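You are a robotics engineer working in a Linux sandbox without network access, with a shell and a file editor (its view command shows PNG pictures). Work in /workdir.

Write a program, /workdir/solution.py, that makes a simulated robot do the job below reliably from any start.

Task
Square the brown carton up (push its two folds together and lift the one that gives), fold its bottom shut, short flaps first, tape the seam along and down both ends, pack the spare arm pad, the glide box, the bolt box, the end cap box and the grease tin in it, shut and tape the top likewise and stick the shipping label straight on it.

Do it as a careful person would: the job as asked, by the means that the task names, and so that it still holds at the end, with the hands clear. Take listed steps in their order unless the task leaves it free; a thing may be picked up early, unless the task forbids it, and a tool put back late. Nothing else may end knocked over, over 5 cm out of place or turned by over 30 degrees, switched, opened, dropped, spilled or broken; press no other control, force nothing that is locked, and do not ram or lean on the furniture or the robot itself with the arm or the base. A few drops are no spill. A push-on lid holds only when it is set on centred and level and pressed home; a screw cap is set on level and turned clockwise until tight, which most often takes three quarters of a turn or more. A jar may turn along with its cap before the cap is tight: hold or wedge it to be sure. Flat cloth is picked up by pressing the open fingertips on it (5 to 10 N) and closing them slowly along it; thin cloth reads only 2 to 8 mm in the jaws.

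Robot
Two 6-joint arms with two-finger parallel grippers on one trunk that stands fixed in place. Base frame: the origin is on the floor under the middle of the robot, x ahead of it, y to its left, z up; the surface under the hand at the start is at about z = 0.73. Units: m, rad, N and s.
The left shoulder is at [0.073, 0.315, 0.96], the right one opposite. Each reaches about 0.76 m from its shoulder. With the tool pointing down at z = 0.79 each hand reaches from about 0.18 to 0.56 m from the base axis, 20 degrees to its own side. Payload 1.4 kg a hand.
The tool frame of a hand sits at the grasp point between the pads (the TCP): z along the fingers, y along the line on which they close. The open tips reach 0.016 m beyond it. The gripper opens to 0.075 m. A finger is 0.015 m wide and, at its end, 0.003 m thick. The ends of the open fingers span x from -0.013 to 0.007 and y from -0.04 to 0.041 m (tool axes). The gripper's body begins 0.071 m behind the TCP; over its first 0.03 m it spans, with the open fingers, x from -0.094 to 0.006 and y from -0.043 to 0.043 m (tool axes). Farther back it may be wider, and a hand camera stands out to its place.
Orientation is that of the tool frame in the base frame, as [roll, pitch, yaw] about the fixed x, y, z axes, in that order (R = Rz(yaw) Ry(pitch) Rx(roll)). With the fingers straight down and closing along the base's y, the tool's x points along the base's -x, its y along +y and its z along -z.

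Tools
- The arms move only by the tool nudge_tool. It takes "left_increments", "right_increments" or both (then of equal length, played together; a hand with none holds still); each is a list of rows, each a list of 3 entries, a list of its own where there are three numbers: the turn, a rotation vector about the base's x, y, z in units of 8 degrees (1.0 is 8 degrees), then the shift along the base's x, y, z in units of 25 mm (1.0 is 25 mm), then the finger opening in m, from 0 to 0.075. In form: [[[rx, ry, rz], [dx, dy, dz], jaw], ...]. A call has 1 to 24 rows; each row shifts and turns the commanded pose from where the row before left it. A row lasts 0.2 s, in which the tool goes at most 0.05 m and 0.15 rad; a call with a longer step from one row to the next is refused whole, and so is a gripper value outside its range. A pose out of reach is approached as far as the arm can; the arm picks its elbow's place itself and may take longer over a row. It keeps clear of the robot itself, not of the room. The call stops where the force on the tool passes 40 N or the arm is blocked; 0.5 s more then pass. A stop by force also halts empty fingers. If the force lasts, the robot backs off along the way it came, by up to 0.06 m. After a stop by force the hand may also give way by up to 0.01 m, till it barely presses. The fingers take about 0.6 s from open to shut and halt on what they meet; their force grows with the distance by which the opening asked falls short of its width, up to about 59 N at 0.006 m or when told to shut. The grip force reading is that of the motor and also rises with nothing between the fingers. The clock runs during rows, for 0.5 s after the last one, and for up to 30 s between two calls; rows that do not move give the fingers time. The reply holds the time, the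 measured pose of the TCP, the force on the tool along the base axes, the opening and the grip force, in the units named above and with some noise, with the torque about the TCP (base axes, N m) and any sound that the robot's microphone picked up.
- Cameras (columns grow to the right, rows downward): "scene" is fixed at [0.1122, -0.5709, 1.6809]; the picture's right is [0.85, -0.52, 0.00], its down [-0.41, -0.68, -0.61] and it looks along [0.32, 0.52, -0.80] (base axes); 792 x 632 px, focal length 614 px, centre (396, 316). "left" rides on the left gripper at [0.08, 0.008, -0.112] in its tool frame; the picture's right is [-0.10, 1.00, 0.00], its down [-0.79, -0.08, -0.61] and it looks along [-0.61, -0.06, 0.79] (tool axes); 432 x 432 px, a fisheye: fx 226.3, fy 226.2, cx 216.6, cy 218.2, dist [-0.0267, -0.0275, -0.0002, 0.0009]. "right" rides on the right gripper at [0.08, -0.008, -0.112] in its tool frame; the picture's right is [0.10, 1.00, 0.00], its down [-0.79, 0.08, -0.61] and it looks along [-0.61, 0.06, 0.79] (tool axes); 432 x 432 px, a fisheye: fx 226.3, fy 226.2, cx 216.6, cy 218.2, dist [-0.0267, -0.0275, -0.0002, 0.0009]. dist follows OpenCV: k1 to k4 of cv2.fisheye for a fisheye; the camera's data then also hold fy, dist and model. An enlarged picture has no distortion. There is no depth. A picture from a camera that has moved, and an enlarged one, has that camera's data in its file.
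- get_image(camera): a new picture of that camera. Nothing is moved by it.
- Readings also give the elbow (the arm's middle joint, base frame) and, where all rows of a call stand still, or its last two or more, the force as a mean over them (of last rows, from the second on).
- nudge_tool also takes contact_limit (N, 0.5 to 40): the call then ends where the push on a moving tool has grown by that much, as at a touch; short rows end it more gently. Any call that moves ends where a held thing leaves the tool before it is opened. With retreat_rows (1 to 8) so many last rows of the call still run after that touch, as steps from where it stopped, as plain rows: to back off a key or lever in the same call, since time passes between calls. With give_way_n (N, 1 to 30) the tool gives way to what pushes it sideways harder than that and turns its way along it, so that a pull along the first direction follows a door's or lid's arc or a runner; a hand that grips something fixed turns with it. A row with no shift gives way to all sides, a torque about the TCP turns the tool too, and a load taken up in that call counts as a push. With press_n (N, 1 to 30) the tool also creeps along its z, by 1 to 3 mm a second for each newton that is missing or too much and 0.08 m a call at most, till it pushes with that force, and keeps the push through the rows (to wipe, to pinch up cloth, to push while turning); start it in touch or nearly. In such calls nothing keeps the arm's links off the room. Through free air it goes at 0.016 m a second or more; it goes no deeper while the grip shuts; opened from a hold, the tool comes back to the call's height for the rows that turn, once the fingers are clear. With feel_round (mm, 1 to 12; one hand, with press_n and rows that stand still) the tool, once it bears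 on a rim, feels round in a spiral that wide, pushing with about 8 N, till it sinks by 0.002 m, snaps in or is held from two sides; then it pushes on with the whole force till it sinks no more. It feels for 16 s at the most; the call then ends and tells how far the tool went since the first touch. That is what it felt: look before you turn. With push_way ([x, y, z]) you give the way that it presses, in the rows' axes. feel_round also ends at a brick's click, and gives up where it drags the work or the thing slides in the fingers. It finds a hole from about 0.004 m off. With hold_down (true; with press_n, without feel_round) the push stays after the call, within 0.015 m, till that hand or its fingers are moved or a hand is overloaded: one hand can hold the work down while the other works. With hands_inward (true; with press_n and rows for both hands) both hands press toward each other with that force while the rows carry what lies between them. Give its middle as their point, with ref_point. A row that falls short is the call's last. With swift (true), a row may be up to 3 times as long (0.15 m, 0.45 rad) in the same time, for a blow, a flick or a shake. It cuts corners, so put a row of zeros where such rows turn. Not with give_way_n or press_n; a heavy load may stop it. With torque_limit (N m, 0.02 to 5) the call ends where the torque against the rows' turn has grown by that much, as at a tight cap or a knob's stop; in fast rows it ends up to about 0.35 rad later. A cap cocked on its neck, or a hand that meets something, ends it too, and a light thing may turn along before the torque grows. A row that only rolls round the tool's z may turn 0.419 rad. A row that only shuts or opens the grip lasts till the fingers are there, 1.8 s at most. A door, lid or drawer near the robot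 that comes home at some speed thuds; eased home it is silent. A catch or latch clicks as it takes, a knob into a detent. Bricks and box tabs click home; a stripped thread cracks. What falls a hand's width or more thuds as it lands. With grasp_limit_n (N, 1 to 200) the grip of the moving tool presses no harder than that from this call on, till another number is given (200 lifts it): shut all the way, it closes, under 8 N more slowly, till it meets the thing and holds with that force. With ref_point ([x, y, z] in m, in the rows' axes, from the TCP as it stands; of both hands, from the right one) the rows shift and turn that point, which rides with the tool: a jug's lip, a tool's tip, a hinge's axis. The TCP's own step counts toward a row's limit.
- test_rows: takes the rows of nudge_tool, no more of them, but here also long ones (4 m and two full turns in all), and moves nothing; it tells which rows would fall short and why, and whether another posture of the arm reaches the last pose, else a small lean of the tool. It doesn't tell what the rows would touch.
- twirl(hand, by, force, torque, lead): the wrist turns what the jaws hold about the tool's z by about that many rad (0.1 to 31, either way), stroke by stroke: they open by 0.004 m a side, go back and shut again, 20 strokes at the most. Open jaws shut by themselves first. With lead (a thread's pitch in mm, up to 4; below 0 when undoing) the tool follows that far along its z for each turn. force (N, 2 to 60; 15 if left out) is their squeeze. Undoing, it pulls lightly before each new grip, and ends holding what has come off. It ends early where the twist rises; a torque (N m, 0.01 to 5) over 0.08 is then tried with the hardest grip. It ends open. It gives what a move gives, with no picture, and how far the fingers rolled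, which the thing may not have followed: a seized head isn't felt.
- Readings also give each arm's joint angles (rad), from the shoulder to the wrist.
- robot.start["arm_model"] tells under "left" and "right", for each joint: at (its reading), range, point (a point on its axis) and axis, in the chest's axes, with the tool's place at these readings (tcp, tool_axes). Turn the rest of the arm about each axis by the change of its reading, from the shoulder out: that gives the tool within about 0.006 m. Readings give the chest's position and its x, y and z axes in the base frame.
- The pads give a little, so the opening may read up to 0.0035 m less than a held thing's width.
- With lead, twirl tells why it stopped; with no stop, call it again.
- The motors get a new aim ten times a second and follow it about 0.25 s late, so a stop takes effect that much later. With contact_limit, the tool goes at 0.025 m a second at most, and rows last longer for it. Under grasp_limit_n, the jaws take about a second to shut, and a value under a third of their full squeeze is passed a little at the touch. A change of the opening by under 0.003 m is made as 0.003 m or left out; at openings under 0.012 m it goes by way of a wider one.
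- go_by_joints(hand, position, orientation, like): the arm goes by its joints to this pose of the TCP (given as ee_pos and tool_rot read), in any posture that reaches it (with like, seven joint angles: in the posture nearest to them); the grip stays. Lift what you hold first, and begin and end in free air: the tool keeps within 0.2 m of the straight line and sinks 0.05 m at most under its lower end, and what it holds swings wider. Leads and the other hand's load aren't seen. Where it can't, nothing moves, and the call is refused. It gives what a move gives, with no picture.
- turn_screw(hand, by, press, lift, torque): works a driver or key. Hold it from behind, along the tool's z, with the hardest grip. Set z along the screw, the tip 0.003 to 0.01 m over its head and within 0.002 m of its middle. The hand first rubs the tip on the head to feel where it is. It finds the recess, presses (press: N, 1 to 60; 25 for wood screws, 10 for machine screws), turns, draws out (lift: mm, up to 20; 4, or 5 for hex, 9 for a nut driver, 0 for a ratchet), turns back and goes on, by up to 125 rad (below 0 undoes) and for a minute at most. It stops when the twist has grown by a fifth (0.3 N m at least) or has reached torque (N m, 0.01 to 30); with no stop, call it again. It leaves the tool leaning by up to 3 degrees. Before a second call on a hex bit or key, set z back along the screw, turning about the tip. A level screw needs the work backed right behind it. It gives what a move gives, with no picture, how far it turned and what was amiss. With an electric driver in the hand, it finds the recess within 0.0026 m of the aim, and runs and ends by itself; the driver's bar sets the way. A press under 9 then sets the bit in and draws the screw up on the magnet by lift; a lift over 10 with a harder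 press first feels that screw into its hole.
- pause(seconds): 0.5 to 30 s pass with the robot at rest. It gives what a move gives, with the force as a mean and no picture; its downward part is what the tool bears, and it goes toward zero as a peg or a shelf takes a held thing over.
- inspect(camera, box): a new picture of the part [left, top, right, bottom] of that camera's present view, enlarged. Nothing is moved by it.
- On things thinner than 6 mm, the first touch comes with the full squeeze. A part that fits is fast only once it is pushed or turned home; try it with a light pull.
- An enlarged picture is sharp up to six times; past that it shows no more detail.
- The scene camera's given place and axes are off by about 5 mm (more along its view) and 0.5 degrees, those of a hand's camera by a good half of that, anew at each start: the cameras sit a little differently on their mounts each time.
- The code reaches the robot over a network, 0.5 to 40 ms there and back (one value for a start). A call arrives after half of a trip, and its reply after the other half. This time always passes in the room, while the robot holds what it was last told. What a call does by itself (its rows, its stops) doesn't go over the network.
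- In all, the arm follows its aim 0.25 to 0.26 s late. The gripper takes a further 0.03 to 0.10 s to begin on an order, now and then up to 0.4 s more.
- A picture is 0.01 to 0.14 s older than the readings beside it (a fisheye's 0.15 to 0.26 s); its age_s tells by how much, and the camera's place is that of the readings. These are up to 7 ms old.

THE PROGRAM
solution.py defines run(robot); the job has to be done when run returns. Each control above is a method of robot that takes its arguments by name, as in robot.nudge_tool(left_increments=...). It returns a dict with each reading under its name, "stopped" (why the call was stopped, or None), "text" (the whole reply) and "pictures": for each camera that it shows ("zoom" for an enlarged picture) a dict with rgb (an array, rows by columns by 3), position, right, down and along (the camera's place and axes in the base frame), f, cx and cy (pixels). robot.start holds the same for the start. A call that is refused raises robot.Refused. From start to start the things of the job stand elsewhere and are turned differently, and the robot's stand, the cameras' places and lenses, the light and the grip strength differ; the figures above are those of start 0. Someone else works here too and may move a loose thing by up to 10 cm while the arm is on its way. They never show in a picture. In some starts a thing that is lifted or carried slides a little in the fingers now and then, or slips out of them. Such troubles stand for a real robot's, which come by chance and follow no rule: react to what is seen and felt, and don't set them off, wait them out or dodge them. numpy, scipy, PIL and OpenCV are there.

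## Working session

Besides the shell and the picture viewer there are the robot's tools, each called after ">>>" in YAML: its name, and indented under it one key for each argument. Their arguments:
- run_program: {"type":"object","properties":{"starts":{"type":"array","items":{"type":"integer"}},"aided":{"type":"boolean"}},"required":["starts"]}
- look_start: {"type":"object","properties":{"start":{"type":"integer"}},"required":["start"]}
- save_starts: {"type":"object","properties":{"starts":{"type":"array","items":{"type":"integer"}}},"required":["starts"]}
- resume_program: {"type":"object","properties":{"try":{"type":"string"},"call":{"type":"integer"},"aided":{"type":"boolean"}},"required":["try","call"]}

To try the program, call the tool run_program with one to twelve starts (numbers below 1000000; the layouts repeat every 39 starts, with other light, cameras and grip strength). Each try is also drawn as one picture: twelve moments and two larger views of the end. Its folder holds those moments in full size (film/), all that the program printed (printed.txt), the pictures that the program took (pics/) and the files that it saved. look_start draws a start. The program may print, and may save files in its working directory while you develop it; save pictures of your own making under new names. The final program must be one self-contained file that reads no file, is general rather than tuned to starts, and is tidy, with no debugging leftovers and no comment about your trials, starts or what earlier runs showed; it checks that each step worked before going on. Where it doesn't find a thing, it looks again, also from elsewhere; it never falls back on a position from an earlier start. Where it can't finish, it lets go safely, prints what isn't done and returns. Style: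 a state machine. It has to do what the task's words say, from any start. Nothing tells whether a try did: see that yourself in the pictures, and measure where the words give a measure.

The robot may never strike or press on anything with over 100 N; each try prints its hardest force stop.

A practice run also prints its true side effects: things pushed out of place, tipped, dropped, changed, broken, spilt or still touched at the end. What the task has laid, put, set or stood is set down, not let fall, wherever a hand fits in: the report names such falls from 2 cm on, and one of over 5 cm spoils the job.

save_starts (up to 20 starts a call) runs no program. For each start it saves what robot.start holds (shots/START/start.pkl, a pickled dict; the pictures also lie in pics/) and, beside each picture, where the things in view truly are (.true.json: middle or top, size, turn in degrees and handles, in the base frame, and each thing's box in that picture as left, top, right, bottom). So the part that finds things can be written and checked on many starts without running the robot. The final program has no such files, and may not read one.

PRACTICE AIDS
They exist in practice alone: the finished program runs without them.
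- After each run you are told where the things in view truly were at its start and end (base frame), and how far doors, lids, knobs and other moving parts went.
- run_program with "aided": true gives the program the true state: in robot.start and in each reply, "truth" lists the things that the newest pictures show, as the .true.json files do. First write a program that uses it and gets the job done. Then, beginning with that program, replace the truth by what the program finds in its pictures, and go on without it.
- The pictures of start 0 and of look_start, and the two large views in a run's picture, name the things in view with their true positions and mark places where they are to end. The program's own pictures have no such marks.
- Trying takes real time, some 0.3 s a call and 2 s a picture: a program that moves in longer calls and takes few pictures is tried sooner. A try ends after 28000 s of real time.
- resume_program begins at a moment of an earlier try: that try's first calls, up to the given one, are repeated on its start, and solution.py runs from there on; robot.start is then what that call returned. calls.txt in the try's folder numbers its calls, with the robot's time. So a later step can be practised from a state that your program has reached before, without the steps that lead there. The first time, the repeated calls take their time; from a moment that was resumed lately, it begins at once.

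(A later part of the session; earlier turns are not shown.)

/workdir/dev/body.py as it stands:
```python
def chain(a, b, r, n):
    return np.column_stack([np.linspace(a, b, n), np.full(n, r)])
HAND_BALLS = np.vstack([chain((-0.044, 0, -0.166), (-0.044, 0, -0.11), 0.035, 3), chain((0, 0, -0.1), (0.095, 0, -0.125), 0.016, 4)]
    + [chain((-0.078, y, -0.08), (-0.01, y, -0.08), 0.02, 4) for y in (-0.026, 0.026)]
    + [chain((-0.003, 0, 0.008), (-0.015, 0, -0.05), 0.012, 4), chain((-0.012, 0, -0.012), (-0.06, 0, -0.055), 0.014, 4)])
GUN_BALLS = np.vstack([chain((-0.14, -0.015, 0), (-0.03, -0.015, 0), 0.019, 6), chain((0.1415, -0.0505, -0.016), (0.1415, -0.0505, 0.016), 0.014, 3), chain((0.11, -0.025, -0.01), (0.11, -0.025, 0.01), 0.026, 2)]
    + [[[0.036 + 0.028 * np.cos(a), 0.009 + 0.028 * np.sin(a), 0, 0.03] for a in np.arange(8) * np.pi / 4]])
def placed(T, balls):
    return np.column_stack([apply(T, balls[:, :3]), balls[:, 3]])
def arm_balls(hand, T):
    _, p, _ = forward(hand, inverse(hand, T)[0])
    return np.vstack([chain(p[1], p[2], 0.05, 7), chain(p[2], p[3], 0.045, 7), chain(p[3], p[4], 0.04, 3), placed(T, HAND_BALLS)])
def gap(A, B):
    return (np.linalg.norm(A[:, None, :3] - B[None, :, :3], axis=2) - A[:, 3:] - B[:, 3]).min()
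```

```bash
cd /workdir && sed -n 283,460p src/job.py
```

```text
        arms.move({h: self.at_fold(h, place, y, -0.002) for h, y in spots.items()}, 0.008)
        arms.stay(2, pushes={h: -3 * Z for h in spots})
        return {h: apply(inv(place), arms.tip(h)) for h in spots}

    def squeeze(self):
        """Pushes the folds together till the carton gives, and lifts the right one."""
        arms, spots = self.arms, dict(left=LEFT_FOLD + 0.008, right=RIGHT_FOLD - 0.01)
        place = self.go_to_carton({h: self.at_fold(h, self.eyes.carton.place, spots[h], 0.035) for h in HANDS}, SHUT).place
        floor = self.touch_down(place, spots)['right'][2]

        def at(hand):
            return apply(inv(place), arms.tip(hand))

        # Only a push on the lower edge of the upper layer opens the carton: any higher or lower just tilts it.
        aim = floor + 0.012
        for _ in range(4):
            arms.move(dict(right=[self.at_fold('right', place, RIGHT_FOLD - out, aim) for out in (0.013, 0.008)]), 0.005,
                      pushes=dict(right=0 * Z))
            arms.move(dict(right=self.at_fold('right', place, RIGHT_FOLD + 0.009, aim)), 0.005)
            too_high = at('right')[2] - floor - 0.0102
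            note('clamp', left=at('left') * 1000, right=at('right') * 1000, floor=floor * 1000, over=(at('right')[2] - floor) * 1000, span=(at('left') - at('right'))[1] * 1000)  # dev
            if abs(too_high) < 0.0018:
                break
            aim -= 0.8 * too_high
        stop, grip, across = at('left'), at('right'), place[:3, 1]

        def press(force, openings, step=0.008):
            """Lifts the right fold under a push, and tells how much nearer the hands are than that push explains."""
            rights = [self.at_fold('right', place, *(grip + right_fold(a) + 0.00033 * force * Y)[1:]) for a in openings]
            arms.move(dict(left=self.at_fold('left', place, stop[1] - 0.00033 * force, stop[2] - 0.003), right=rights), step,
                      pushes=dict(left=-3 * Z - force * across, right=force * across))
            return np.linalg.norm(stop - grip) - np.linalg.norm(at('left') - at('right')) - 0.0008 * force

        most = min(17 + 4 * self.tries['squeeze'], 29)
        for force, opening in [(4, 2), (7, 3), (7, 11)] + [(force, 11) for force in np.linspace(10, most, most // 3 - 2)]:
            nearer = press(force, [opening])
            peek('f%d nearer %.1f' % (force, nearer * 1000))  # dev
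            if nearer > 0.012:
                raise Trouble('a fingertip slipped off its fold')
        for force, opening in ((12, 16), (10, 22), (7, 35)):
            nearer = press(force, [opening])
        peek('gave nearer %.1f' % (nearer * 1000))  # dev
        if nearer > 0.009:
            press(4, (40, 45, 50), 0.012)
            press(2, range(55, 86, 5), 0.012)
            peek('upright')  # dev
        press(0, range(80 if nearer > 0.009 else 30, 10, -10), 0.025)
        arms.ease_off(*HANDS)
        arms.move(dict(left=raised(arms.pose('left'), 0.04), right=shift(0.04 * Z - 0.015 * across) @ arms.pose('right')))
        guesses = [self.eyes.carton._replace(opening=a * DEG) for a in (4, 20)]
        if self.look_at_carton(*HANDS, guesses=guesses, opening=0.1).opening < 10 * DEG:
            raise Trouble("the carton didn't give")
        return 'square_up'

    def square_up(self):
        """Lifts the right fold till the carton is square, and on past that, so that it stays open."""
        arms, carton = self.arms, self.eyes.carton
        right, start = arms['right'], max(carton.opening / DEG - 5, 12)

        def held(place, opening, out=0.0):
            return right.eased(lambda lean: cradle(place, opening, lean, out), range(14, 60, 2))

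        goals = dict(left=self.at_fold('left', carton.place, LEFT_FOLD + 0.008, 0.035), right=raised(held(carton.place, start, 0.02), 0.02))
        place = self.go_to_carton(goals, dict(left=0, right=CRADLE_JAW), opening=0.05).place
        stop = self.touch_down(place, dict(left=LEFT_FOLD + 0.008))['left']
        arms.move(dict(right=held(place, start, 0.02)), 0.015)
        arms.move(dict(right=held(place, start, -0.005)), 0.01)
        place, across = place @ shift(0, stop[1] - LEFT_FOLD - 0.006, 0), place[:3, 1]
        arms.play(dict(right=[held(place, a) for a in np.arange(start + 3, 62, 4)]), pushes=dict(right=3 * across))
        arms.play(dict(right=[held(place, a) for a in range(62, 91, 4)]), pushes=dict(right=1.5 * across - 2 * Z))
        peek('ninety')  # dev
        arms.move(dict(left=self.at_fold('left', place, LEFT_FOLD + 0.006, 0.018), right=held(place, 90)), 0.008,
                  pushes=dict(left=0 * Z, right=1.5 * across - Z))
        place = place @ shift(0, np.clip(self.station()[1, 3] - place[1, 3], -0.16, 0), 0)
        arms.move(dict(left=self.at_fold('left', place, LEFT_FOLD + 0.004, 0.018), right=held(place, 90)), 0.012,
                  pushes=dict(left=-2.5 * across, right=2 * across - Z))
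        self.expect(place=place, opening=np.pi / 2)
        carton = self.look_at_carton(*HANDS, opening=0.15)
        if carton.opening < 70 * DEG:
            raise Trouble('the right fold slipped out of the hand')
        place = carton.place
        arms.play(dict(right=[held(place, a) for a in range(91, 96)]), pushes=dict(right=2 * across - 6 * Z))
        peek('shifted')  # dev
        arms.move(dict(left=self.at_fold('left', place, LEFT_FOLD + 0.06, 0.05)), pushes=dict(left=0 * Z))
        self.park('left')
        peek('alone')  # dev
        arms.play(dict(right=[held(place, a) for a in range(99, 115, 3)]), pushes=dict(right=across - 6 * Z))
        peek('114')  # dev
        arms.play(dict(right=[held(place, a) for a in range(116, 141, 4)]), pushes=dict(right=-2 * Z), rest=10)
        peek('over')  # dev
        arms.play(dict(right=[raised(held(place, a), 0.006) for a in range(136, 110, -4)]), pushes=dict(right=0 * Z), rest=0)
        arms.move(dict(right=right.above(held(place, 111), 0.06)), 0.015)
        guesses = [self.eyes.carton._replace(opening=a * DEG) for a in (25, 50, 75, 100)]
        if not 60 * DEG < self.look_at_carton(*HANDS, guesses=guesses, opening=0.15).opening < 115 * DEG:
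            raise Trouble("the carton doesn't stay square")
        return 'stand_up'

    def stand_up(self):
        """Takes the tube by its two short bottom flaps and stands it at the station, bottom up."""
        arms, carton, end = self.arms, self.eyes.carton, self.station()
        slopes = {h: arms[h].easiest(lambda s: pinch(h, carton.middle(), carton.opening, s, -0.015), range(26, 70, 2), 0.06)
                  for h in HANDS}
        carton = self.go_to_carton({h: pinch(h, carton.middle(), carton.opening, slopes[h], -0.015) for h in HANDS},
                                   dict(left=0.04, right=0.04), opening=0.1)
        for depth in (-0.01, PINCH_DEPTH):
            arms.move({h: pinch(h, carton.middle(), carton.opening, slopes[h], depth) for h in HANDS}, 0.012)
            arms.settle(*HANDS)
        arms.stay(5, jaws=SHUT, grasp_limit_n=20)
        say('pinch')  # dev
        start = level(*carton.middle()[:2, 3], heading(carton.place))

        def hold(hand, angle, lift):
            return pinch(hand, tipped(start, end, angle, lift), np.pi / 2, slopes[hand])

        def carry(stages):
            arms.move({h: [hold(h, *stage) for stage in stages] for h in HANDS})
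            say('carried')  # dev
            peek('carried')  # dev
            if min(map(arms.opening, HANDS)) < 0.001:
                raise Trouble('a flap slipped out of the jaws')

        carry([(a, 0.015) for a in range(4, 45, 4)] + [(48, 0.008), (50, 0)])
        for hand in HANDS:
            arms.stay(2, jaws={hand: 0.016})
            slopes[hand] = arms[hand].easiest(lambda s: [pinch(hand, tipped(start, end, a, 0.01), np.pi / 2, s) for a in (50, 80, 90)],
                                              sorted(range(-40, 28, 4), key=lambda s: abs(s + 24)))
            arms.move({hand: hold(hand, 50, 0)})
            arms.stay(4, jaws={hand: 0})
        carry([(a, min(0.014, (a - 46) / 1000)) for a in range(54, 91, 4)] + [(90, 0.003)])
        arms.stay(2, jaws=dict(left=0.03, right=0.03))
        arms.move({h: arms[h].above(arms[h].goal, 0.04) for h in HANDS})
        self.expect(place=end, stance=ON_FLAPS, opening=np.pi / 2)
        self.look_at_carton(*HANDS, opening=0.15)
        return 'fold_short'

    def fold_short(self):
        """Folds the short flaps in, and keeps them bent well past flat till they hardly spring back."""
        self.slide(self.station(), 2)
        arms, centre = self.arms, self.eyes.carton.centre()

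        def at(hand, angle, *more):
            return arms[hand].eased(lambda lean: on_short_flap(hand, centre, angle, lean, *more))

        def reached(hand):
            _, y, z = apply(inv(centre), arms.tip(hand))
            return flap_angle(LENGTH / 2 - SIDE[hand] * y, z - CREASES[1])

        centre = self.go_to_carton({h: at(h, 0, 0.068, 0.025) for h in HANDS}, SHUT, opening=0.05).centre()
        arms.move({h: at(h, 0, 0.068, 0.02) for h in HANDS})
        arms.play({h: [at(h, a) for a in range(0, 141, 5)] for h in HANDS})
        aim = dict(left=150, right=150)
        pushes = {h: 2.5 * unit(SIDE[h] * centre[:3, 1] - 0.8 * Z) for h in HANDS}
        for _ in range(4):
            arms.play({h: [at(h, aim[h])] * 3 for h in HANDS}, pushes=pushes)
            peek('bend %.0f %.0f' % tuple(map(reached, HANDS)))  # dev
            if min(map(reached, HANDS)) > 147:
                break
            aim = {h: aim[h] + np.clip(151 - reached(h), 0, 8) for h in HANDS}
        arms.wait(30)
        peek('held')  # dev
        arms.play({h: [at(h, a) for a in range(140, 59, -10)] for h in HANDS}, pushes={h: 0 * Z for h in HANDS})
        arms.move({h: arms[h].above(arms[h].goal, 0.06) for h in HANDS})
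        if self.look_at_flaps([1, 3], opening=np.pi / 2, flaps=vec(0, 90, 0, 90) * DEG).min() < 80:
            raise Trouble('a short flap springs up too far')
        return 'fold_long'

    def fold_long(self):
        """Folds the long flaps by turns, each hand bracing the carton against the other, and creases them."""
        arms, centre = self.arms, self.eyes.carton.centre()

        def at(hand, angle, reach, *more):
            return arms[hand].eased(lambda lean: on_long_flap(hand, centre, angle, reach, lean, *more))

        def reached(hand):
            x, _, z = apply(inv(centre), arms.tip(hand))
            return flap_angle(WIDTH / 2 - SIDE[hand] * x, z - CREASES[0])

        centre = self.go_to_carton(dict(left=at('left', 0, 0.075, 0.025), right=at('right', 0, 0.052, 0.025)), SHUT, flaps=0.05).centre()
```

```bash
cd /workdir && cat src/arms.py
```

```text
# ---------------------------------------------------------------- moving

STIFFNESS = vec(80, 80, 80, 9.6, 9.6, 9.6)
FRICTION = vec(0.006, 0.021, 0.0165, 0.017, 0.02, 0.014)
# The bar that the arms stand on and the robot's mast; the table, and the back of it where the leaflet stands.
TRUNK = [box(shift(-0.09, 0, 0.845), (0.47, 1.0, 0.13), GREY), disc(shift(-0.05, 0, 1.2), 0.1, 0.8, GREY)]
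FIXED = TRUNK + [box(shift(0.75, 0, TABLE - 0.05), (1.0, 3.0, 0.1), GREY), box(shift(0.85, 0, TABLE + 0.12), (0.26, 0.5, 0.24), GREY)]
ROOM, ELBOW_BENT = 0.025, vec(0, 0, 0.36, 0, 0, 0)


class Trouble(Exception):
    """A step didn't go as it should."""


def find_way(start, end, allowed):
    """A short row of postures from start to end over allowed ones, found by growing a tree from each; or none."""
    def free(a, b):
        return all(map(allowed, np.linspace(b, a, int(np.abs(b - a).max() / 0.06) + 2)[:-1]))

    def nearest(tree, angles):
        return min(tree, key=lambda way: np.abs(way[-1] - angles).sum())

    if free(start, end):
        return [start, end]
    chance, trees = np.random.default_rng(0), ([[start]], [[end]])
    for k in range(1500):
        aim = np.clip(start + chance.random() * (end - start) + chance.normal(0, 0.6, 6), JOINT_LOW + ELBOW_BENT + 0.1, JOINT_HIGH - 0.1)
        way = nearest(trees[k % 2], aim)
        angles = way[-1] + (aim - way[-1]) * min(1, chance.uniform(0.05, 0.35) / np.abs(aim - way[-1]).max())
        if free(way[-1], angles):
            trees[k % 2].append(way + [angles])
            back = nearest(trees[1 - k % 2], angles)
            if free(angles, back[-1]):
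                break
    else:
        return []
    way = (way + [angles] + back[::-1])[::-1 if k % 2 else 1]
    for _ in range(40):
        i, j = np.sort(chance.choice(len(way) - 1, 2, replace=False))
        a, b = (way[n] + chance.random() * (way[n + 1] - way[n]) for n in (i, j))
        if free(a, b):
            way = way[:i + 1] + [a, b] + way[j + 1:]
    short = way[:1]
    while len(way) > 1:
        way = way[max(n for n in range(1, len(way)) if n == 1 or free(way[0], way[n])):]
        short.append(way[0])
    return short


def stretched(poses, count):
    """So many poses along a row of them, after the first."""
    marks = np.linspace(0, len(poses) - 1.000001, count + 1)[1:]
    return [blend(poses[int(mark)], poses[int(mark) + 1], mark % 1) for mark in marks]


class Arm:
    """One arm: how its readings stray from the truth, what it was last told, and what it bears."""

    def __init__(self, hand, reply):
        self.hand, self.side = hand, SIDE[hand]
        self.stray, self.friction = np.zeros(9), np.array([FRICTION, FRICTION])
        self.jaw, self.held, self.point, self.lost = 0.075, None, TIP * Z, False
        self.start_over(reply)

    def start_over(self, reply):
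        self.told = read_pose(reply, self.hand)
        self.goal = self.true_pose(inverse(self.hand, self.told)[0], self.stray)
        self.lead, self.push = np.zeros(6), np.zeros(3)

    def lag(self):
        """How far friction keeps each joint behind its aim, after the way it went last."""
        return self.lead * np.where(self.lead > 0, *self.friction)

    def true_pose(self, angles, stray):
        """Where the tool is when the joints read these angles; stray holds six joint offsets and a shift."""
        return shift(stray[6:]) @ forward(self.hand, angles + stray[:6])[0]

    def set_stray(self, stray):
        self.goal, self.stray = self.true_pose(self.angles(self.goal)[0], stray), stray

    def angles(self, pose):
        """The joint readings at which the tool truly has this pose, and their margin to the joints' ends."""
        true, margin = inverse(self.hand, shift(-self.stray[6:]) @ pose)
        angles = true - self.stray[:6]
        return angles, min(margin, (angles - JOINT_LOW).min(), (JOINT_HIGH - angles).min())

    def margin(self, pose):
        return self.angles(pose)[1]

    def ease(self, pose):
        """How well a pose is within reach: by its margin to the joints' ends and by the room beside the robot's trunk."""
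        angles, margin = self.angles(pose)
        return min(margin, 4 * clearance(arm_balls(self.hand, angles, 0.03)[UPPER_BALLS:], TRUNK))

    def easiest(self, make, options, margin=0.1):
        """The first option for which make gives poses well within reach, or else the one nearest to that."""
        margins = []
        for option in options:
            margins.append(min(map(self.ease, np.reshape(make(option), (-1, 4, 4)))))
            if margins[-1] >= margin:
                break
        return options[int(np.argmax(margins))]

    def eased(self, make, options=range(0, 60, 2), margin=0.1):
        """The pose that make gives for the easiest option."""
        return make(self.easiest(make, options, margin))

    def above(self, pose, height):
        return self.leant(raised(pose, height), 0.1, 50)

    def leant(self, pose, margin, most):
        """A pose leaning toward the shoulder about the working point, by as few degrees as give that margin."""
        if self.margin(pose) >= margin:
            return pose
        point = apply(pose, self.point)
        axis = unit(np.cross(point - SHOULDER[self.hand], Z))
        return self.eased(lambda lean: turn(lean * DEG * axis, point) @ pose, np.arange(0, most, 1), margin)

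    def balls(self, angles, jaw, loaded=True):
        balls = arm_balls(self.hand, angles + self.stray[:6], jaw) + np.r_[self.stray[6:], 0]
        if self.held and loaded:
            balls = np.vstack([balls, moved(self.true_pose(angles, self.stray) @ self.held.pose, self.held.balls)])
        return balls

    def sag(self, angles, push):
        """How far the soft joints give under a push and under the weight of what is held."""
        pose, points, axes = forward(self.hand, angles + self.stray[:6])
        torque = np.cross(axes, apply(pose, self.point) - points) @ push
        if self.held:
            torque += np.cross(axes, (pose @ self.held.pose)[:3, 3] - points) @ Z * self.held.weight
        return torque / STIFFNESS

    def route(self, goal, jaw, obstacles, other_arm=None):
        """Poses, a row apart, that take the arm to a goal with room to spare; none if no way is found."""
        def gaps(angles):
            balls = self.balls(angles, max(jaw, self.jaw))
            return vec(clearance(balls[UPPER_BALLS:], obstacles + FIXED), ball_gap(balls[:UPPER_BALLS], balls[ARM_BALLS:]),
                       1 if other_arm is None else ball_gap(balls, other_arm))

        def roomy(angles):
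            need = np.min([gap + 0.04 * np.abs(angles - end).max() for end, gap in zip(ends, end_gaps)], 0)
            return (gaps(angles) > np.minimum(need, ROOM) - 0.004).all()

        ends = [self.angles(pose)[0] for pose in (self.goal, goal)]
        end_gaps = [gaps(end) for end in ends]
        way, poses = find_way(*ends, roomy), []
        for a, b in zip(way, way[1:]):
            fine = [self.true_pose(angles, self.stray) for angles in np.linspace(a, b, 9)]
            count = max(pieces_between(p, q, 0.04 / 8, 0.135 / 8) for p, q in zip(fine, fine[1:]))
            poses += [self.true_pose(angles, self.stray) for angles in np.linspace(a, b, count + 1)[1:]]
        return poses


class Arms:
    """Moves both arms in true coordinates, making up for their stray, friction and softness."""

    def __init__(self, robot):
        self.robot, self.reply = robot, robot.start
        self.arm = {hand: Arm(hand, robot.start) for hand in HANDS}
        self.heard = []

    def __getitem__(self, hand):
        return self.arm[hand]

    def call(self, name, **arguments):
        try:
            self.reply = getattr(self.robot, name)(**arguments)
        except self.robot.Refused as refusal:
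            raise Trouble(f'{name} was refused: {refusal}') from refusal
        self.heard.append(str(self.reply.get('heard') or ''))

    def read(self, hand):
        return inverse(hand, read_pose(self.reply, hand))[0]

    def pose(self, hand):
        return self[hand].true_pose(self.read(hand), self[hand].stray)

    def tip(self, hand):
        return apply(self.pose(hand), self[hand].point)

    def opening(self, hand):
        return self.reply[hand + '_opening']

    def force(self, hand):
        """The push of a hand at rest, reckoned from how far its joints lag their aim."""
        arm, angles = self[hand], self.read(hand)
        lag = inverse(hand, arm.told)[0] - angles - arm.lag() - arm.sag(angles, np.zeros(3))
        give = np.column_stack([arm.sag(angles, way) - arm.sag(angles, 0 * way) for way in np.eye(3)])
        return np.linalg.lstsq(give / FRICTION[:, None], lag / FRICTION, rcond=None)[0]

    def play(self, paths, jaws=None, pushes=None, rest=2, **options):
        """Takes each hand through its poses, a row each; jaws and pushes are one value, or a list of one for each."""
        count = max(map(len, paths.values()))
        aims = {hand: self.aims(self[hand], path, (jaws or {}).get(hand), (pushes or {}).get(hand), count, rest)
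                for hand, path in paths.items()}
        rows = {hand: [] for hand in paths}
        for k in range(count + rest):
            pieces = max(pieces_between(self[hand].told, aims[hand][k][0], 0.049, 0.148) for hand in paths)
            for hand in paths:
                arm, (aim, jaw) = self[hand], aims[hand][k]
                spin = rotvec(aim[:3, :3] @ arm.told[:3, :3].T) / (8 * DEG * pieces)
                rows[hand] += [[spin.tolist(), ((aim - arm.told)[:3, 3] / (0.025 * pieces)).tolist(), jaw]] * pieces
                arm.told, arm.jaw = aim, jaw
        total = len(rows[hand])
        for part in np.array_split(np.arange(total), -(-total // 24)):
            self.call('nudge_tool', **{hand + '_increments': [rows[hand][k] for k in part] for hand in rows}, **options)
            shortfalls = [float(length) for length in re.findall(r'short by ([\d.]+) m', self.reply['text'])]
            for hand in paths:
                self[hand].lost |= bool(self.reply['stopped'] or shortfalls)
            if self.reply['stopped'] or max(shortfalls, default=0) > 0.006:
                for hand in paths:
                    self[hand].start_over(self.reply)
                raise Trouble(self.reply['stopped'] or 'a hand fell short of its place')

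    @staticmethod
    def aims(arm, path, jaw, push, count, rest):
        """What the arm must be told, row by row, so that it follows a path with a push."""
        jaws = np.atleast_1d(arm.jaw if jaw is None else jaw)
        pushes = np.atleast_2d(arm.push if push is None else push)
        if len(pushes) == 1:
            pushes = np.linspace(arm.push, pushes[0], min(count, 4) + 1)[1:]
        last, aims = arm.angles(arm.goal)[0], []
        for k in range(count + rest):
            arm.goal, arm.push = path[min(k, len(path) - 1)], pushes[min(k, len(pushes) - 1)]
            arm.goal = arm.leant(arm.goal, 0.03, 12)
            angles = arm.angles(arm.goal)[0]
            arm.lead, last = np.clip(arm.lead + (angles - last) / 0.004, -1, 1), angles
            aim = angles + arm.lag() + arm.sag(angles, arm.push)
            aim = np.clip(aim, JOINT_LOW + ELBOW_BENT + 0.004, JOINT_HIGH - 0.004)
            aims.append((forward(arm.hand, aim)[0], float(jaws[min(k, len(jaws) - 1)])))
        return aims

    def move(self, goals, step=0.03, **rest):
        """Takes each hand straight to a pose, or through a list of them, keeping pace with the other hand."""
        ways = {hand: [self[hand].goal] + (goal if isinstance(goal, list) else [goal]) for hand, goal in goals.items()}
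        paths = {hand: [] for hand in ways}
        for k in range(1, max(map(len, ways.values()))):
            legs = {hand: (way[min(k - 1, len(way) - 1)], way[min(k, len(way) - 1)]) for hand, way in ways.items()}
            count = max(pieces_between(a, b, step, 0.12) for a, b in legs.values())
            for hand, (a, b) in legs.items():
                paths[hand] += [blend(a, b, (i + 1) / count) for i in range(count)]
        self.play(paths, **rest)

    def stay(self, rows=1, jaws=None, pushes=None, **options):
        """Changes the jaws or the pushes where the hands stand."""
        self.play({hand: [self[hand].goal] * rows for hand in {**(jaws or {}), **(pushes or {})}}, jaws, pushes, **options)

    def ease_off(self, *hands):
        """Takes the pushes off, and lets the hands stay where they have got to."""
        self.play({hand: [self.pose(hand)] * 2 for hand in hands}, pushes={hand: 0 * Z for hand in hands}, rest=0)

    def wait(self, seconds):
        self.call('pause', seconds=seconds)

    def settle(self, *hands):
        """Takes out what friction has left of the way, in free air."""
        for _ in range(2):
            paths = {}
            for hand in hands:
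                arm = self[hand]
                error = arm.angles(arm.goal)[0] - self.read(hand)
                off = np.abs(error) > 0.005
                if off.any():
                    learnt = off * error * np.array([arm.lead == 1, arm.lead == -1]) * arm.lead
                    arm.friction = np.clip(arm.friction + learnt, -0.01, 0.05)
                    arm.lead = np.where(off, np.sign(error), arm.lead)
                    paths[hand] = [arm.goal]
            if paths:
                self.play(paths)

    def anchor(self, hand):
        """Makes the arm's command known again after a stop, by naming the present pose outright."""
        arm, reply = self[hand], self.reply
        self.call('go_by_joints', hand=hand, position=reply[hand + '_ee_pos'], orientation=reply[hand + '_tool_rot'],
                  like=reply[hand + '_joint angles'])
        arm.start_over(reply)
        arm.lost = False

    def travel(self, goals, obstacles, jaws=None):
        """Takes the hands through free air to poses, round whatever is in the way: together if they can, else in turn."""
        jaws = {hand: (jaws or {}).get(hand, self[hand].jaw) for hand in HANDS}
        if any(self[hand].margin(goal) < -0.05 for hand, goal in goals.items()):
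            raise Trouble("a hand can't reach its place")

        def balls(hand, pose):
            return self[hand].balls(self[hand].angles(pose)[0], max(jaws[hand], self[hand].jaw))

        ends = {hand: (self[hand].goal, goals.get(hand, self[hand].goal)) for hand in HANDS}
        ways = {hand: self[hand].route(ends[hand][1], jaws[hand], obstacles) for hand in HANDS}
        if all(ways.values()):
            count = max(map(len, ways.values()))
            ways = {hand: stretched([self[hand].goal] + way, count) for hand, way in ways.items()}
            need = min(ROOM, *(ball_gap(*map(balls, HANDS, pair)) for pair in zip(*ends.values()))) - 0.004
            if all(ball_gap(*map(balls, HANDS, pair)) > need for pair in zip(*ways.values())):
                return self.follow({hand: ways[hand] for hand in goals}, jaws)
        for one, other in (HANDS, HANDS[::-1]):
            ways = {one: self[one].route(ends[one][1], jaws[one], obstacles, balls(other, ends[other][0])),
                    other: self[other].route(ends[other][1], jaws[other], obstacles, balls(one, ends[one][1]))}
            if all(ways.values()):
                for hand in [hand for hand in ways if hand in goals]:
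                    self.follow({hand: ways[hand]}, jaws)
                return None
        raise Trouble('no free way for the arms')

    def follow(self, ways, jaws):
        """Plays ways through free air; there an arm that was stopped earlier learns its command anew."""
        for hand in ways:
            self[hand].friction = (self[hand].friction + FRICTION) / 2
        self.play(ways, jaws)
        for hand, way in ways.items():
            if self[hand].lost:
                self.anchor(hand)
                self.move({hand: way[-1]})
```

```bash
cd /workdir && cat src/eyes.py src/poses.py
```

```text
# ---------------------------------------------------------------- knowing where things are

ITEMS = ('spare arm pad', 'glide box', 'bolt box', 'grease tin', 'end cap box')
CAMERAS = ('scene',) + HANDS
STRAY_SIGMA = vec(0.007, 0.005, 0.004, 0.05, 0.02, 0.04, 0.003, 0.004, 0.002)
SCENE_SIGMA, MOUNT_SIGMA = vec(0.005, 0.005, 0.008, 0.009, 0.009, 0.009), vec(0.002, 0.002, 0.004, 0.005, 0.005, 0.005)
WRIST_LEVER = 0.21
FLAT = 2 * DEG
SPREADS = (12, 9, 6, 4, 3, 2, 1.5, 1.3)
WELL_MET, BARELY_MET = 0.45, 0.25

Held = namedtuple('Held', 'name pose balls weight')


class Eyes:
    """Keeps the places of the carton and the other things, and brings them up to date from pictures."""

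    def __init__(self, robot, arms):
        self.robot, self.arms = robot, arms
        self.mount = {camera: np.zeros(6) for camera in CAMERAS}
        self.likely = {camera: (np.zeros(6), MOUNT_SIGMA if camera in HANDS else SCENE_SIGMA) for camera in CAMERAS}
        self.fitting = {hand: inv(read_pose(robot.start, hand)) @ View(robot.start['pictures'][hand]).pose for hand in HANDS}
        self.scene = View(robot.start['pictures']['scene'])
        self.grey, self.things, self.carton = {}, {}, None

    def camera_pose(self, view, stray, mount):
        if view.camera == 'scene':
            return nudged(view.pose_told, mount)
        return nudged(self.arms[view.camera].true_pose(view.angles, stray) @ self.fitting[view.camera], mount)

    def look(self, *cameras):
        return [self.view_of(camera, self.robot.get_image(camera=camera)['pictures'][camera]) for camera in cameras]

    def overlook(self, point, radius):
        """The fixed camera's enlarged picture of what lies round a point."""
        size = vec(*self.scene.free.shape[::-1])
        half = np.minimum(radius * self.scene.focal / np.linalg.norm(point - self.scene.pose[:3, 3]), size / 2 - 1)
        middle = np.clip(self.scene.project(point)[0], half, size - half)
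        corners = np.r_[middle - half, middle + half].astype(int).tolist()
        return [self.view_of('scene', self.robot.inspect(camera='scene', box=corners)['pictures']['zoom'])]

    def view_of(self, camera, picture):
        """A picture with its camera's true pose, its colours balanced and the arms masked."""
        view = View(picture)
        view.camera, view.pose_told, stray = camera, view.pose, None
        if camera in HANDS:
            view.angles, stray = inverse(camera, view.pose @ inv(self.fitting[camera]))[0], self.arms[camera].stray
        view.pose = self.camera_pose(view, stray, self.mount[camera])
        view.trust = min(1.0, (700 / view.focal[0]) ** 1.5)
        for hand in HANDS:
            angles, jaw = self.arms.read(hand), self.arms.opening(hand)
            balls = self.arms[hand].balls(angles, jaw, False)
            view.hide_balls(balls[:ARM_BALLS - 3] if hand == camera else balls, 0.008)
            for hull in hand_hulls(jaw, 0.0025) if hand == camera else ():
                view.hide(apply(self.arms.pose(hand), hull))
        if camera not in self.grey:
            self.grey[camera] = view.table_grey()
        view.tints -= self.grey[camera]
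        return view

    def parts(self, *but):
        """All that is known to be there, the held things too, but for those named."""
        poses = dict(self.things)
        poses.update({arm.held.name: self.arms.pose(arm.hand) @ arm.held.pose for arm in self.arms.arm.values() if arm.held})
        parts = [part for name, pose in poses.items() if name not in but for part in placed(pose, SHAPES[name])]
        return parts + (self.carton.parts() if self.carton and 'carton' not in but else [])

    @staticmethod
    def hunt(shape, guess, views, reach, swing):
        """The pose near a guess at which a shape lies best over its colours, and its score."""
        sectors, found = int(np.ceil(swing / 0.4)) or 1, []
        for yaw in np.linspace(-swing, swing, 2 * sectors + 1)[1::2]:
            pose = slid(guess, (0, 0, yaw))
            move, score = search(placed(pose, shape), pose[:3, 3], views, reach, swing / sectors)
            found.append((slid(pose, move), score))
        return max(found, key=lambda pair: pair[1])

    def first_look(self, views):
        """Finds the carton and the boards roughly, each in the picture that shows it best."""
        flat = Carton(np.eye(4), LYING, FLAT, np.zeros(4))
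        wanted = {'carton': (flat.parts(), level(0.45, 0.08, 0), 0.22, 0.8),
                  'order board': (SHAPES['order board'], level(0.52, 0.36, 0), 0.22, 0.6),
                  'packing board': (SHAPES['packing board'], level(0.52, -0.38, 0), 0.22, 0.6)}
        for name, (shape, guess, reach, swing) in wanted.items():
            found = [(self.hunt(shape, guess, [view], reach, swing), view.camera) for view in views]
            (pose, score), _ = max(found, key=lambda one: one[0][1] * (1.5 if one[1] == 'scene' else 1))
            if score < 0.15:
                raise Trouble(f"can't see the {name}")
            self.things[name] = pose
        self.carton = flat._replace(place=self.things.pop('carton'))

    def find_small_things(self, views):
        """Finds what lies on the two boards."""
        order, packing = (raised(self.things[name], BOARD) for name in ('order board', 'packing board'))
        wanted = {name: (SHAPES[name], order, 0 if SHAPES[name][0].disc else np.pi / 2) for name in ITEMS}
        wanted['gun'] = (SHAPES['gun'], raised(packing, GUN_HEIGHT), 0.8)
        wanted['feeder'] = (SHAPES['feeder'] + placed(LABEL_ON_FEEDER, SHAPES['label']), packing, 0.8)
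        for name, (shape, guess, swing) in wanted.items():
            self.things[name], score = self.hunt(shape, guess, views, 0.18, swing)
            if score < 0.05:
                raise Trouble(f"can't see the {name}")
        self.things['label'] = self.things['feeder'] @ LABEL_ON_FEEDER

    def sight_fingertips(self, hand, views):
        """Learns where a hand's camera sits from where the open fingertips show: they stay dark in all its pictures."""
        views, seen = [view for view in views if view.camera == hand], []
        light = np.max([np.exp(view.tints[..., 2]) for view in views], 0)
        for u, v in views[0].project(OPEN_TIPS, self.fitting[hand]).astype(int) - 20:
            patch = cv2.resize(light[v:v + 40, u:u + 40], None, fx=4, fy=4, interpolation=cv2.INTER_CUBIC)
            blobs = cv2.connectedComponents((patch < np.percentile(patch, (3, 60)).mean()).astype(np.uint8))[1]
            rows, columns = np.nonzero(blobs == np.bincount(blobs[-1], blobs[-1] > 0).argmax())
            seen.append((u + (columns[rows < rows.min() + 8].mean() - 1.5) / 4, v + rows.min() / 4 - 0.5))

        def misfit(x):
            return np.r_[(views[0].project(OPEN_TIPS, nudged(self.fitting[hand], x * MOUNT_SIGMA)) - seen).ravel() / 0.3, x]

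        best = least_squares(misfit, np.zeros(6))
        if best.cost < 25:
            self.likely[hand] = (best.x * MOUNT_SIGMA, MOUNT_SIGMA * (0.1, 0.1, 0.1, 1, 1, 1))

    def calibrate(self, views, spreads):
        """Fits the strays of the arms, the mounts of the cameras and the places of all things to the pictures."""
        names, carton = list(self.things), self.carton.parts()

        def unpack(x):
            strays = dict(zip(HANDS, x[:18].reshape(2, 9) + np.outer(x[[3, 12]], WRIST_LEVER * np.eye(9)[6])))
            return strays, dict(zip(CAMERAS, x[18:36].reshape(3, 6))), x[36:].reshape(-1, 3)

        def build(x):
            strays, mounts, moves = unpack(x)
            parts = placed(slid(self.carton.place, moves[0]) @ inv(self.carton.place), carton)
            for name, move in zip(names, moves[1:]):
                parts += placed(slid(self.things[name], move), SHAPES[name])
            return parts, [self.camera_pose(view, strays.get(view.camera), mounts[view.camera]) for view in views]

        strays = [self.arms[hand].stray - self.arms[hand].stray[3] * WRIST_LEVER * np.eye(9)[6] for hand in HANDS]
        x = np.concatenate(strays + [self.mount[camera] for camera in CAMERAS] + [np.zeros(3 + 3 * len(names))])
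        likely, sigma = np.hstack([(0 * STRAY_SIGMA, STRAY_SIGMA)] * 2 + [self.likely[camera] for camera in CAMERAS]
                                  + [((0, 0, 0), (0.03, 0.03, 0.1))] * (1 + len(names)))
        x, met = fit(build, x, sigma, views, spreads=spreads, spacing=0.015, likely=likely)
        strays, self.mount, moves = unpack(x)
        self.carton = self.carton._replace(place=slid(self.carton.place, moves[0]))
        self.things = {name: slid(self.things[name], move) for name, move in zip(names, moves[1:])}
        for hand in HANDS:
            self.arms[hand].set_stray(strays[hand])
        for view in views:
            view.pose = self.camera_pose(view, strays.get(view.camera), self.mount[view.camera])
        return met

    def fit_carton(self, guess, views, opening, flaps):
        """The carton near a guess that agrees best with the pictures; opening and flaps tell how unsure those are."""
        def carton(x):
            return Carton(slid(guess.place, x), guess.stance, guess.opening + x[3], guess.flaps + x[4:])

        sigma = np.r_[0.02, 0.02, 0.1, opening, np.ones(4) * flaps] + 1e-5
        x, met = fit(lambda x: (carton(x).parts(), [view.pose for view in views]), np.zeros(8), sigma, views,
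                        self.parts('carton'), SPREADS)
        return carton(x), met

    def find_carton(self, views, guesses=None, opening=0.0, flaps=0.02):
        """Brings the carton up to date, looking farther round if it isn't where it was thought to be."""
        guesses = guesses or [self.carton]
        found = [self.fit_carton(guess, views, opening, flaps) for guess in guesses]
        if max(met for _, met in found) < WELL_MET:
            for guess in guesses:
                place, _ = self.hunt(placed(inv(guess.place), guess.parts()), guess.place, views, 0.13, 0.8)
                found.append(self.fit_carton(guess._replace(place=place), views, opening, flaps))
        carton, met = max(found, key=lambda pair: pair[1])
        note('carton', met=[m for _, m in found], carton=carton, views=views)  # dev
        if met < BARELY_MET:
            raise Trouble("can't make out the carton")
        self.carton = carton
        return carton

    def find_flaps(self, views, flaps):
        """Finds some flaps' angles by where their ribbed free edges show, and brings the carton up to date."""
        def ribs(carton, flap):
            parts, total = carton.parts(), 0.0
            edge = apply(parts[3 * flap + 1].pose, np.linspace(-1, 1, 100)[:, None] * parts[3 * flap + 1].half * Y - FLAP / 2 * X)
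            for view in views:
                rays = edge - view.pose[:3, 3]
                distance = np.linalg.norm(rays, axis=1)
                tints, free = view.sample(view.project(edge))
                seen = free & (cast(parts, view.pose[:3, 3], rays / distance[:, None])[0] > distance - 0.001) & (tints[:, 1] < -0.08)
                total += np.clip(np.abs(np.diff(tints[:, 2])) - 0.04, 0, 0.2) @ (seen[1:] & seen[:-1])
            return total

        for flap in flaps:
            angles = np.arange(-4, 110, 2) * DEG
            tried = [self.carton._replace(flaps=np.where(np.arange(4) == flap, a, self.carton.flaps)) for a in angles]
            scores = [ribs(carton, flap) for carton in tried] * np.where(np.abs(angles - self.carton.flaps[flap]) < 0.3, 1, 0.6)
            note('  ribs', best=round(angles[np.argmax(scores)] / DEG), score=max(scores), next=max(scores[np.abs(angles - angles[np.argmax(scores)]) > 0.2]))  # dev
            if max(scores) > 2.5:
                self.carton = tried[int(np.argmax(scores))]
        return self.find_carton(views, flaps=0.03).flaps[flaps] / DEG

    def adjust(self, shape, pose, sigma, views, *but):
        """The pose near a guess at which a shape agrees best with the pictures; sigma goes by the guess's own axes."""
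        cameras = [view.pose for view in views]
        x, met = fit(lambda x: (placed(nudged(pose, x), shape), cameras), np.zeros(6), np.add(sigma, 1e-5), views,
                        self.parts(*but), SPREADS, 0.006)
        return nudged(pose, x), met

    def find(self, name, views):
        """Brings a thing's place up to date, looking farther round if it isn't where it was thought to be."""
        shape, guess, sigma = SHAPES[name], self.things[name], (0.015, 0.015, 0.002, 0, 0, 0.12)
        found = [self.adjust(shape, guess, sigma, views, name)]
        if found[0][1] < WELL_MET:
            guess, _ = self.hunt(shape, guess, views, 0.13, 0 if name == 'grease tin' else np.pi / 2)
            found.append(self.adjust(shape, guess, np.add(sigma, [0, 0, 0.006, 0, 0, 0]), views, name))
        pose, met = max(found, key=lambda pair: pair[1])
        note('find', met=[m for _, m in found], thing=(name, pose), views=views)  # dev
        if met < BARELY_MET:
            raise Trouble(f"can't make out the {name}")
        self.things[name] = pose
        return pose

    def find_held(self, hand, views):
        """Brings up to date how a thing sits in the jaws: it may have slid or swivelled between them."""
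        arm, tool_pose = self.arms[hand], self.arms.pose(hand)
        held, found = arm.held, []
        for swivel in (0, -0.18, 0.18, -0.4, 0.4):
            found.append(self.adjust(placed(held.pose, SHAPES[held.name]), tool_pose @ turn(swivel * Y),
                                     (0.008, 0.002, 0.008, 0.02, 0.1, 0.02), views, held.name))
            if found[0][1] >= WELL_MET:
                break
        moved_tool, met = max(found, key=lambda pair: pair[1])
        note('held', met=[m for _, m in found], thing=(held.name, moved_tool @ held.pose), views=views, moved=(inv(tool_pose) @ moved_tool)[:3, 3] * 1000, turned=rotvec((inv(tool_pose) @ moved_tool)[:3, :3]) / DEG)  # dev
        if met >= BARELY_MET:
            arm.held = held._replace(pose=inv(tool_pose) @ moved_tool @ held.pose)
        return met >= BARELY_MET


# ---------------------------------------------------------------- where the hands go

LEFT_FOLD, RIGHT_FOLD = LENGTH / 2, -LENGTH / 2 - WIDTH
LID, END, CRADLE_JAW, PINCH_DEPTH = CREASES[0] + CARD, LENGTH / 2 + CARD, 0.06, 0.018
PINCHED = CREASES[1] + FLAP - PINCH_DEPTH
CARRYING_GRIP = tool((-0.075, -0.015, -0.004), (np.tan(10 * DEG), 0, -1), -X)
TAPING_GRIP = tool((-0.075, -0.015, -0.004), (np.tan(12 * DEG), 0, -1), X)
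GUN_BALLS = np.vstack([chain((-0.14, -0.015, 0), (-0.03, -0.015, 0), 0.019, 6),
                       chain(ROLLER - 0.016 * Z, ROLLER + 0.016 * Z, 0.014, 3), [[0.11, -0.025, 0, 0.028]],
                       [(0.036 + 0.03 * np.cos(a), 0.0095 + 0.03 * np.sin(a), 0, 0.028) for a in np.arange(8) * np.pi / 4]])
# Views for matching arms and cameras: the fingertips from the carton's middle, forward lean, inward tilt, roll.
SURVEY = (((-0.03, 0.17, 0.045), 10, 30, 0), ((0.0, 0.13, 0.12), 20, 40, 85), ((0.0, 0.26, 0.16), 10, -15, -70),
          ((-0.06, 0.14, 0.17), 55, 10, 20), ((-0.02, 0.33, 0.15), 10, 0, 10))


def slanted(hand, place, point, lean, tilt, camera=-X):
    """Fingertips at a point of a place, pointing down, ahead by lean and toward the other hand by tilt (degrees)."""
    return place @ poke(point, (np.tan(lean * DEG), -SIDE[hand] * np.tan(tilt * DEG), -1), camera)


def park(hand):
    return slanted(hand, np.eye(4), (0.335, SIDE[hand] * 0.42, 0.985), 14, 6)


def survey_pose(hand, middle, view, more):
    (x, y, z), lean, tilt, roll = view
    pose = slanted(hand, level(np.clip(middle[0], 0.42, 0.44), middle[1], 0), (x, SIDE[hand] * y, z), lean + more, tilt)
    return pose @ turn(SIDE[hand] * roll * DEG * Z)


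def right_fold(opening):
    """How far the right fold goes left and up as the lying carton opens (degrees)."""
    a = opening * DEG
    return WIDTH * vec(0, np.cos(FLAT) - np.cos(a), np.sin(a) - np.sin(FLAT)) - CARD * np.sin(a) * Y


def cradle(place, opening, lean, out=0.0):
    """The right hand's open jaws over the lying carton's upper right corner."""
    tilt = np.interp(opening, (40, 93, 111), (25, 32, 6))
    sin, cos = np.sin(tilt * DEG), np.cos(tilt * DEG)
    sunk = np.interp(opening, (60, 90, 93, 111), (CRADLE_JAW * sin * sin / cos, 0, 0, -0.009))
    corner = vec(0, RIGHT_FOLD, 0.014) + right_fold(opening)
    return slanted('right', place, corner + (0, CRADLE_JAW / 2 * cos + sunk - out, -CRADLE_JAW / 2 * sin), lean, tilt)


def pinch(hand, middle, opening, slope, depth=PINCH_DEPTH):
    """Jaws round the edge of a short flap of the open tube, sloping down to the front wall by so many degrees."""
    wall = middle @ wall_frames(opening)[2 - SIDE[hand]]
    way = vec(np.cos(slope * DEG), -SIDE[hand] * np.sin(slope * DEG), 0)
    return wall @ poke((depth - CREASES[1] - FLAP, 0, 0), way, -SIDE[hand] * Y)


def tipped(start, end, angle, lift):
    """The tube's middle on its way from lying at start to standing at end, as it turns over its far flaps' edges."""
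    first, a = apply(start, -PINCHED * X), angle * DEG
    spot = [np.interp(angle, (0, 50, 90), way) for way in zip(first, (0.375, end[1, 3]), end[:2, 3])]
    yaw = np.interp(angle, (0, 50, 90), (heading(start), 0, heading(end)))
    z = TABLE + (PINCHED + CREASES[0] + FLAP) * np.sin(a) + (WIDTH / 2 + CARD) * np.cos(a) + lift
    return level(spot[0], spot[1], yaw, z) @ turn(a * Y) @ shift(PINCHED * X)


def on_flap(angle, reach, half, crease, off):
    """How far from the standing carton's middle, and how high over it, fingertips are that touch a flap."""
    sin, cos = np.sin(angle * DEG), np.cos(angle * DEG)
    return half - reach * sin + off * cos, crease + reach * cos + off * sin


def flap_angle(inward, up):
    """The angle of a flap under fingertips that are so far from its crease."""
    return (np.arctan2(inward, up) + np.arcsin(min(1, 0.007 / np.hypot(inward, up)))) / DEG


def on_short_flap(hand, centre, angle, lean, reach=None, off=0.007):
    """Fingertips on a short flap; as it goes down, the hand's camera swings outward, clear of the long flaps."""
    y, z = on_flap(angle, reach or np.interp(angle, (0, 60, 140), (0.068, 0.062, 0.056)), LENGTH / 2, CREASES[1], off)
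    tilt, roll = dict(left=(24, 90), right=(17, -75))[hand]
    swung = np.interp(angle, (45, 95), (0, 1))
    return slanted(hand, centre, (0.015 * (swung - 1), SIDE[hand] * y, z), lean, np.interp(angle, (90, 120), (25, tilt)),
                   rot(-swung * roll * DEG * Z) @ -X)


def on_long_flap(hand, centre, angle, reach, lean, off=0.007):
    """The left hand works the back flap and the right hand the front one."""
    x, z = on_flap(angle, reach, WIDTH / 2, CREASES[0], off)
    if hand == 'left':
        return slanted(hand, centre, (x, 0.06, z), lean, 45, Y)
    return slanted(hand, centre, (-x, 0.06, z), 35 + lean / 2, 30)


def on_both_flaps(centre, angle):
    """The left hand's pose and opening for holding both long flaps down."""
    x, z = on_flap(angle, 0.064, WIDTH / 2, CREASES[0], 0.007)
    return slanted('left', centre, (0, 0.06, z), 0, 45, Y), min(0.075, 2 * x - 0.003)


def brace(centre, height):
    """The left fingertips on the shut carton, beside the gun's way."""
    return slanted('left', centre, (0.06, 0.08, LID + height), -35, 55, Y)


def rolling(centre, y, z, pitch):
    """The gun with its roller at a point over the seam, trailing its nose, which points down by so many degrees."""
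    return centre @ shift(0, y, z) @ turn(-np.pi / 2 * Z) @ turn(pitch * DEG * Y) @ turn(np.pi / 2 * X) @ shift(-ROLLER)


def on_long_wall(hand, place, height, swing, out=0.0):
    """Shut fingertips against the middle of a long wall of the standing carton, swung along it by so many degrees."""
    side, sin, cos = SIDE[hand], np.sin(50 * DEG), np.cos(50 * DEG)
    way = vec(-side * cos, -side * sin * np.sin(swing * DEG), -sin * np.cos(swing * DEG))
    pose = place @ poke((side * (WIDTH / 2 + 0.009 + out), 0, height), way, -place[0, :3])
    return pose @ turn(dict(left=20, right=60)[hand] * DEG * Z)


def label_grip(slope, yaw):
    """Jaws round the near end of the label, sloping down and turned to the left by so many degrees."""
    return shift(-0.039 * X) @ turn(yaw * DEG * Z) @ poke(0 * X, (1, 0, -np.tan(slope * DEG)), -Y)
```

```bash
cd /workdir && cat src/body.py && cat dev/l dev/p && ls runs | tail -8 && R=073_start19 dev/l fetch_board 220 | head -70
```

```text
# ---------------------------------------------------------------- the robot's own shape

# Cuts through a finger: height along the tool's z, its far edge along x, its thickness.
FINGER = np.array([[0.016, -0.008, 0.003], [0.0, -0.014, 0.008], [-0.02, -0.034, 0.014], [-0.04, -0.056, 0.022],
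                   [-0.055, -0.09, 0.028], [-0.07, -0.094, 0.028]])
FINGER_EDGE, OPEN_TIPS = 0.006, np.array([[0.005, -0.0403, TIP], [0.005, 0.0403, TIP]])
UPPER_BALLS, ARM_BALLS = 6, 16


def chain(a, b, radius, count):
    """Balls (x, y, z, radius) in a row."""
    return np.column_stack([np.linspace(a, b, count), np.full(count, radius)])


def cover(part):
    """Balls that cover a longish part."""
    reach = (part.half[0] - 0.6 * part.half[1]) * X
    return moved(part.pose, chain(-reach, reach, 1.1 * part.half[1], 2 + int(part.half[0] / part.half[1])))


def moved(pose, balls):
    return np.column_stack([apply(pose, balls[:, :3]), balls[:, 3]])


PALM = np.vstack([chain((-0.044, 0, -0.166), (-0.044, 0, -0.11), 0.035, 3),
                  chain((0, 0, -0.1), (0.07, 0, -0.118), 0.012, 4), [[0.092, 0, -0.124, 0.022]]]
                 + [chain((-0.078, y, -0.08), (-0.01, y, -0.08), 0.02, 4) for y in (-0.026, 0.026)])
FINGER_BALLS = np.vstack([chain((-0.002, 0, 0.008), (-0.01, 0, -0.05), 0.01, 5),
                          chain((-0.014, 0, -0.014), (-0.06, 0, -0.055), 0.012, 4)])


def ball_gap(some, others):
    return (np.linalg.norm(some[:, None, :3] - others[:, :3], axis=2) - some[:, 3:] - others[:, 3]).min()


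def arm_balls(hand, q, jaw):
    """Balls that cover an arm from its shoulder to its fingertips."""
    T, p, _ = forward(hand, q)
    fingers = [FINGER_BALLS + [0, side * (jaw / 2 + 0.002), 0, 0] for side in (-1, 1)]
    return np.vstack([chain(p[1], p[2], 0.05, 6), chain(p[2], p[3], 0.045, 7), chain(p[3], p[4], 0.04, 3),
                      moved(T, np.vstack([PALM] + fingers))])


def hand_hulls(jaw, margin):
    """Convex pieces of a hand in the tool's frame, grown by a margin."""
    def cut(z, xs, ys):
        return [(x, y, z) for x in xs for y in ys]

    hulls = [cut(-0.056, (-0.09, 0.008), (-0.052, 0, 0.052)) + cut(-0.1, (-0.09, 0.008), (-0.052, 0, 0.052)),
             cut(-0.09, (-0.07, -0.015), (-0.033, 0.033)) + cut(-0.17, (-0.07, -0.015), (-0.033, 0.033))]
    for side in (-1, 1):
        cuts = [cut(z + margin, (far - margin, FINGER_EDGE + margin),
                    side * (jaw / 2 + vec(-margin, thick + margin))) for z, far, thick in FINGER]
        hulls += [a + b for a, b in zip(cuts, cuts[1:])]
    return [np.array(hull) for hull in hulls]
#!/bin/bash
# [R=run] l start-regex [width] [grep]: logs of the last run
for r in $(ls -d /workdir/runs/* | grep "/${R:-$(ls /workdir/runs | tail -1 | cut -c1-3)}" | grep -E "start(${1:-.*})$"); do echo "## $(basename $r)"; grep -E "${3:-.}" $r/log.txt | cut -c1-${2:-200}; done
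#!/usr/bin/env python3
# p RUNGLOB size cols n1 n2 fK ...: sheet of pictures by file number (fK: film frame K)
exec(open('/workdir/dev/lab.py').read())
run=glob.glob('/workdir/runs/'+sys.argv[1]+'*')[0]; s=int(sys.argv[2]); ims=[]
for n in sys.argv[4:]:
    f=glob.glob(run+('/film/%02d_*.png'%int(n[1:]) if n[0]=='f' else '/pics/%03d_*.png'%int(n)))[0]; i=cv2.imread(f); i=cv2.resize(i,None,fx=s/max(i.shape),fy=s/max(i.shape),interpolation=cv2.INTER_AREA); cv2.putText(i,n,(3,14),0,.5,(0,255,255)); ims.append(i)
sheet(ims,int(sys.argv[3]))
068_start6
069_start19
070_start19
071_start19
072_start19
073_start19
073_start2
073_start5
```

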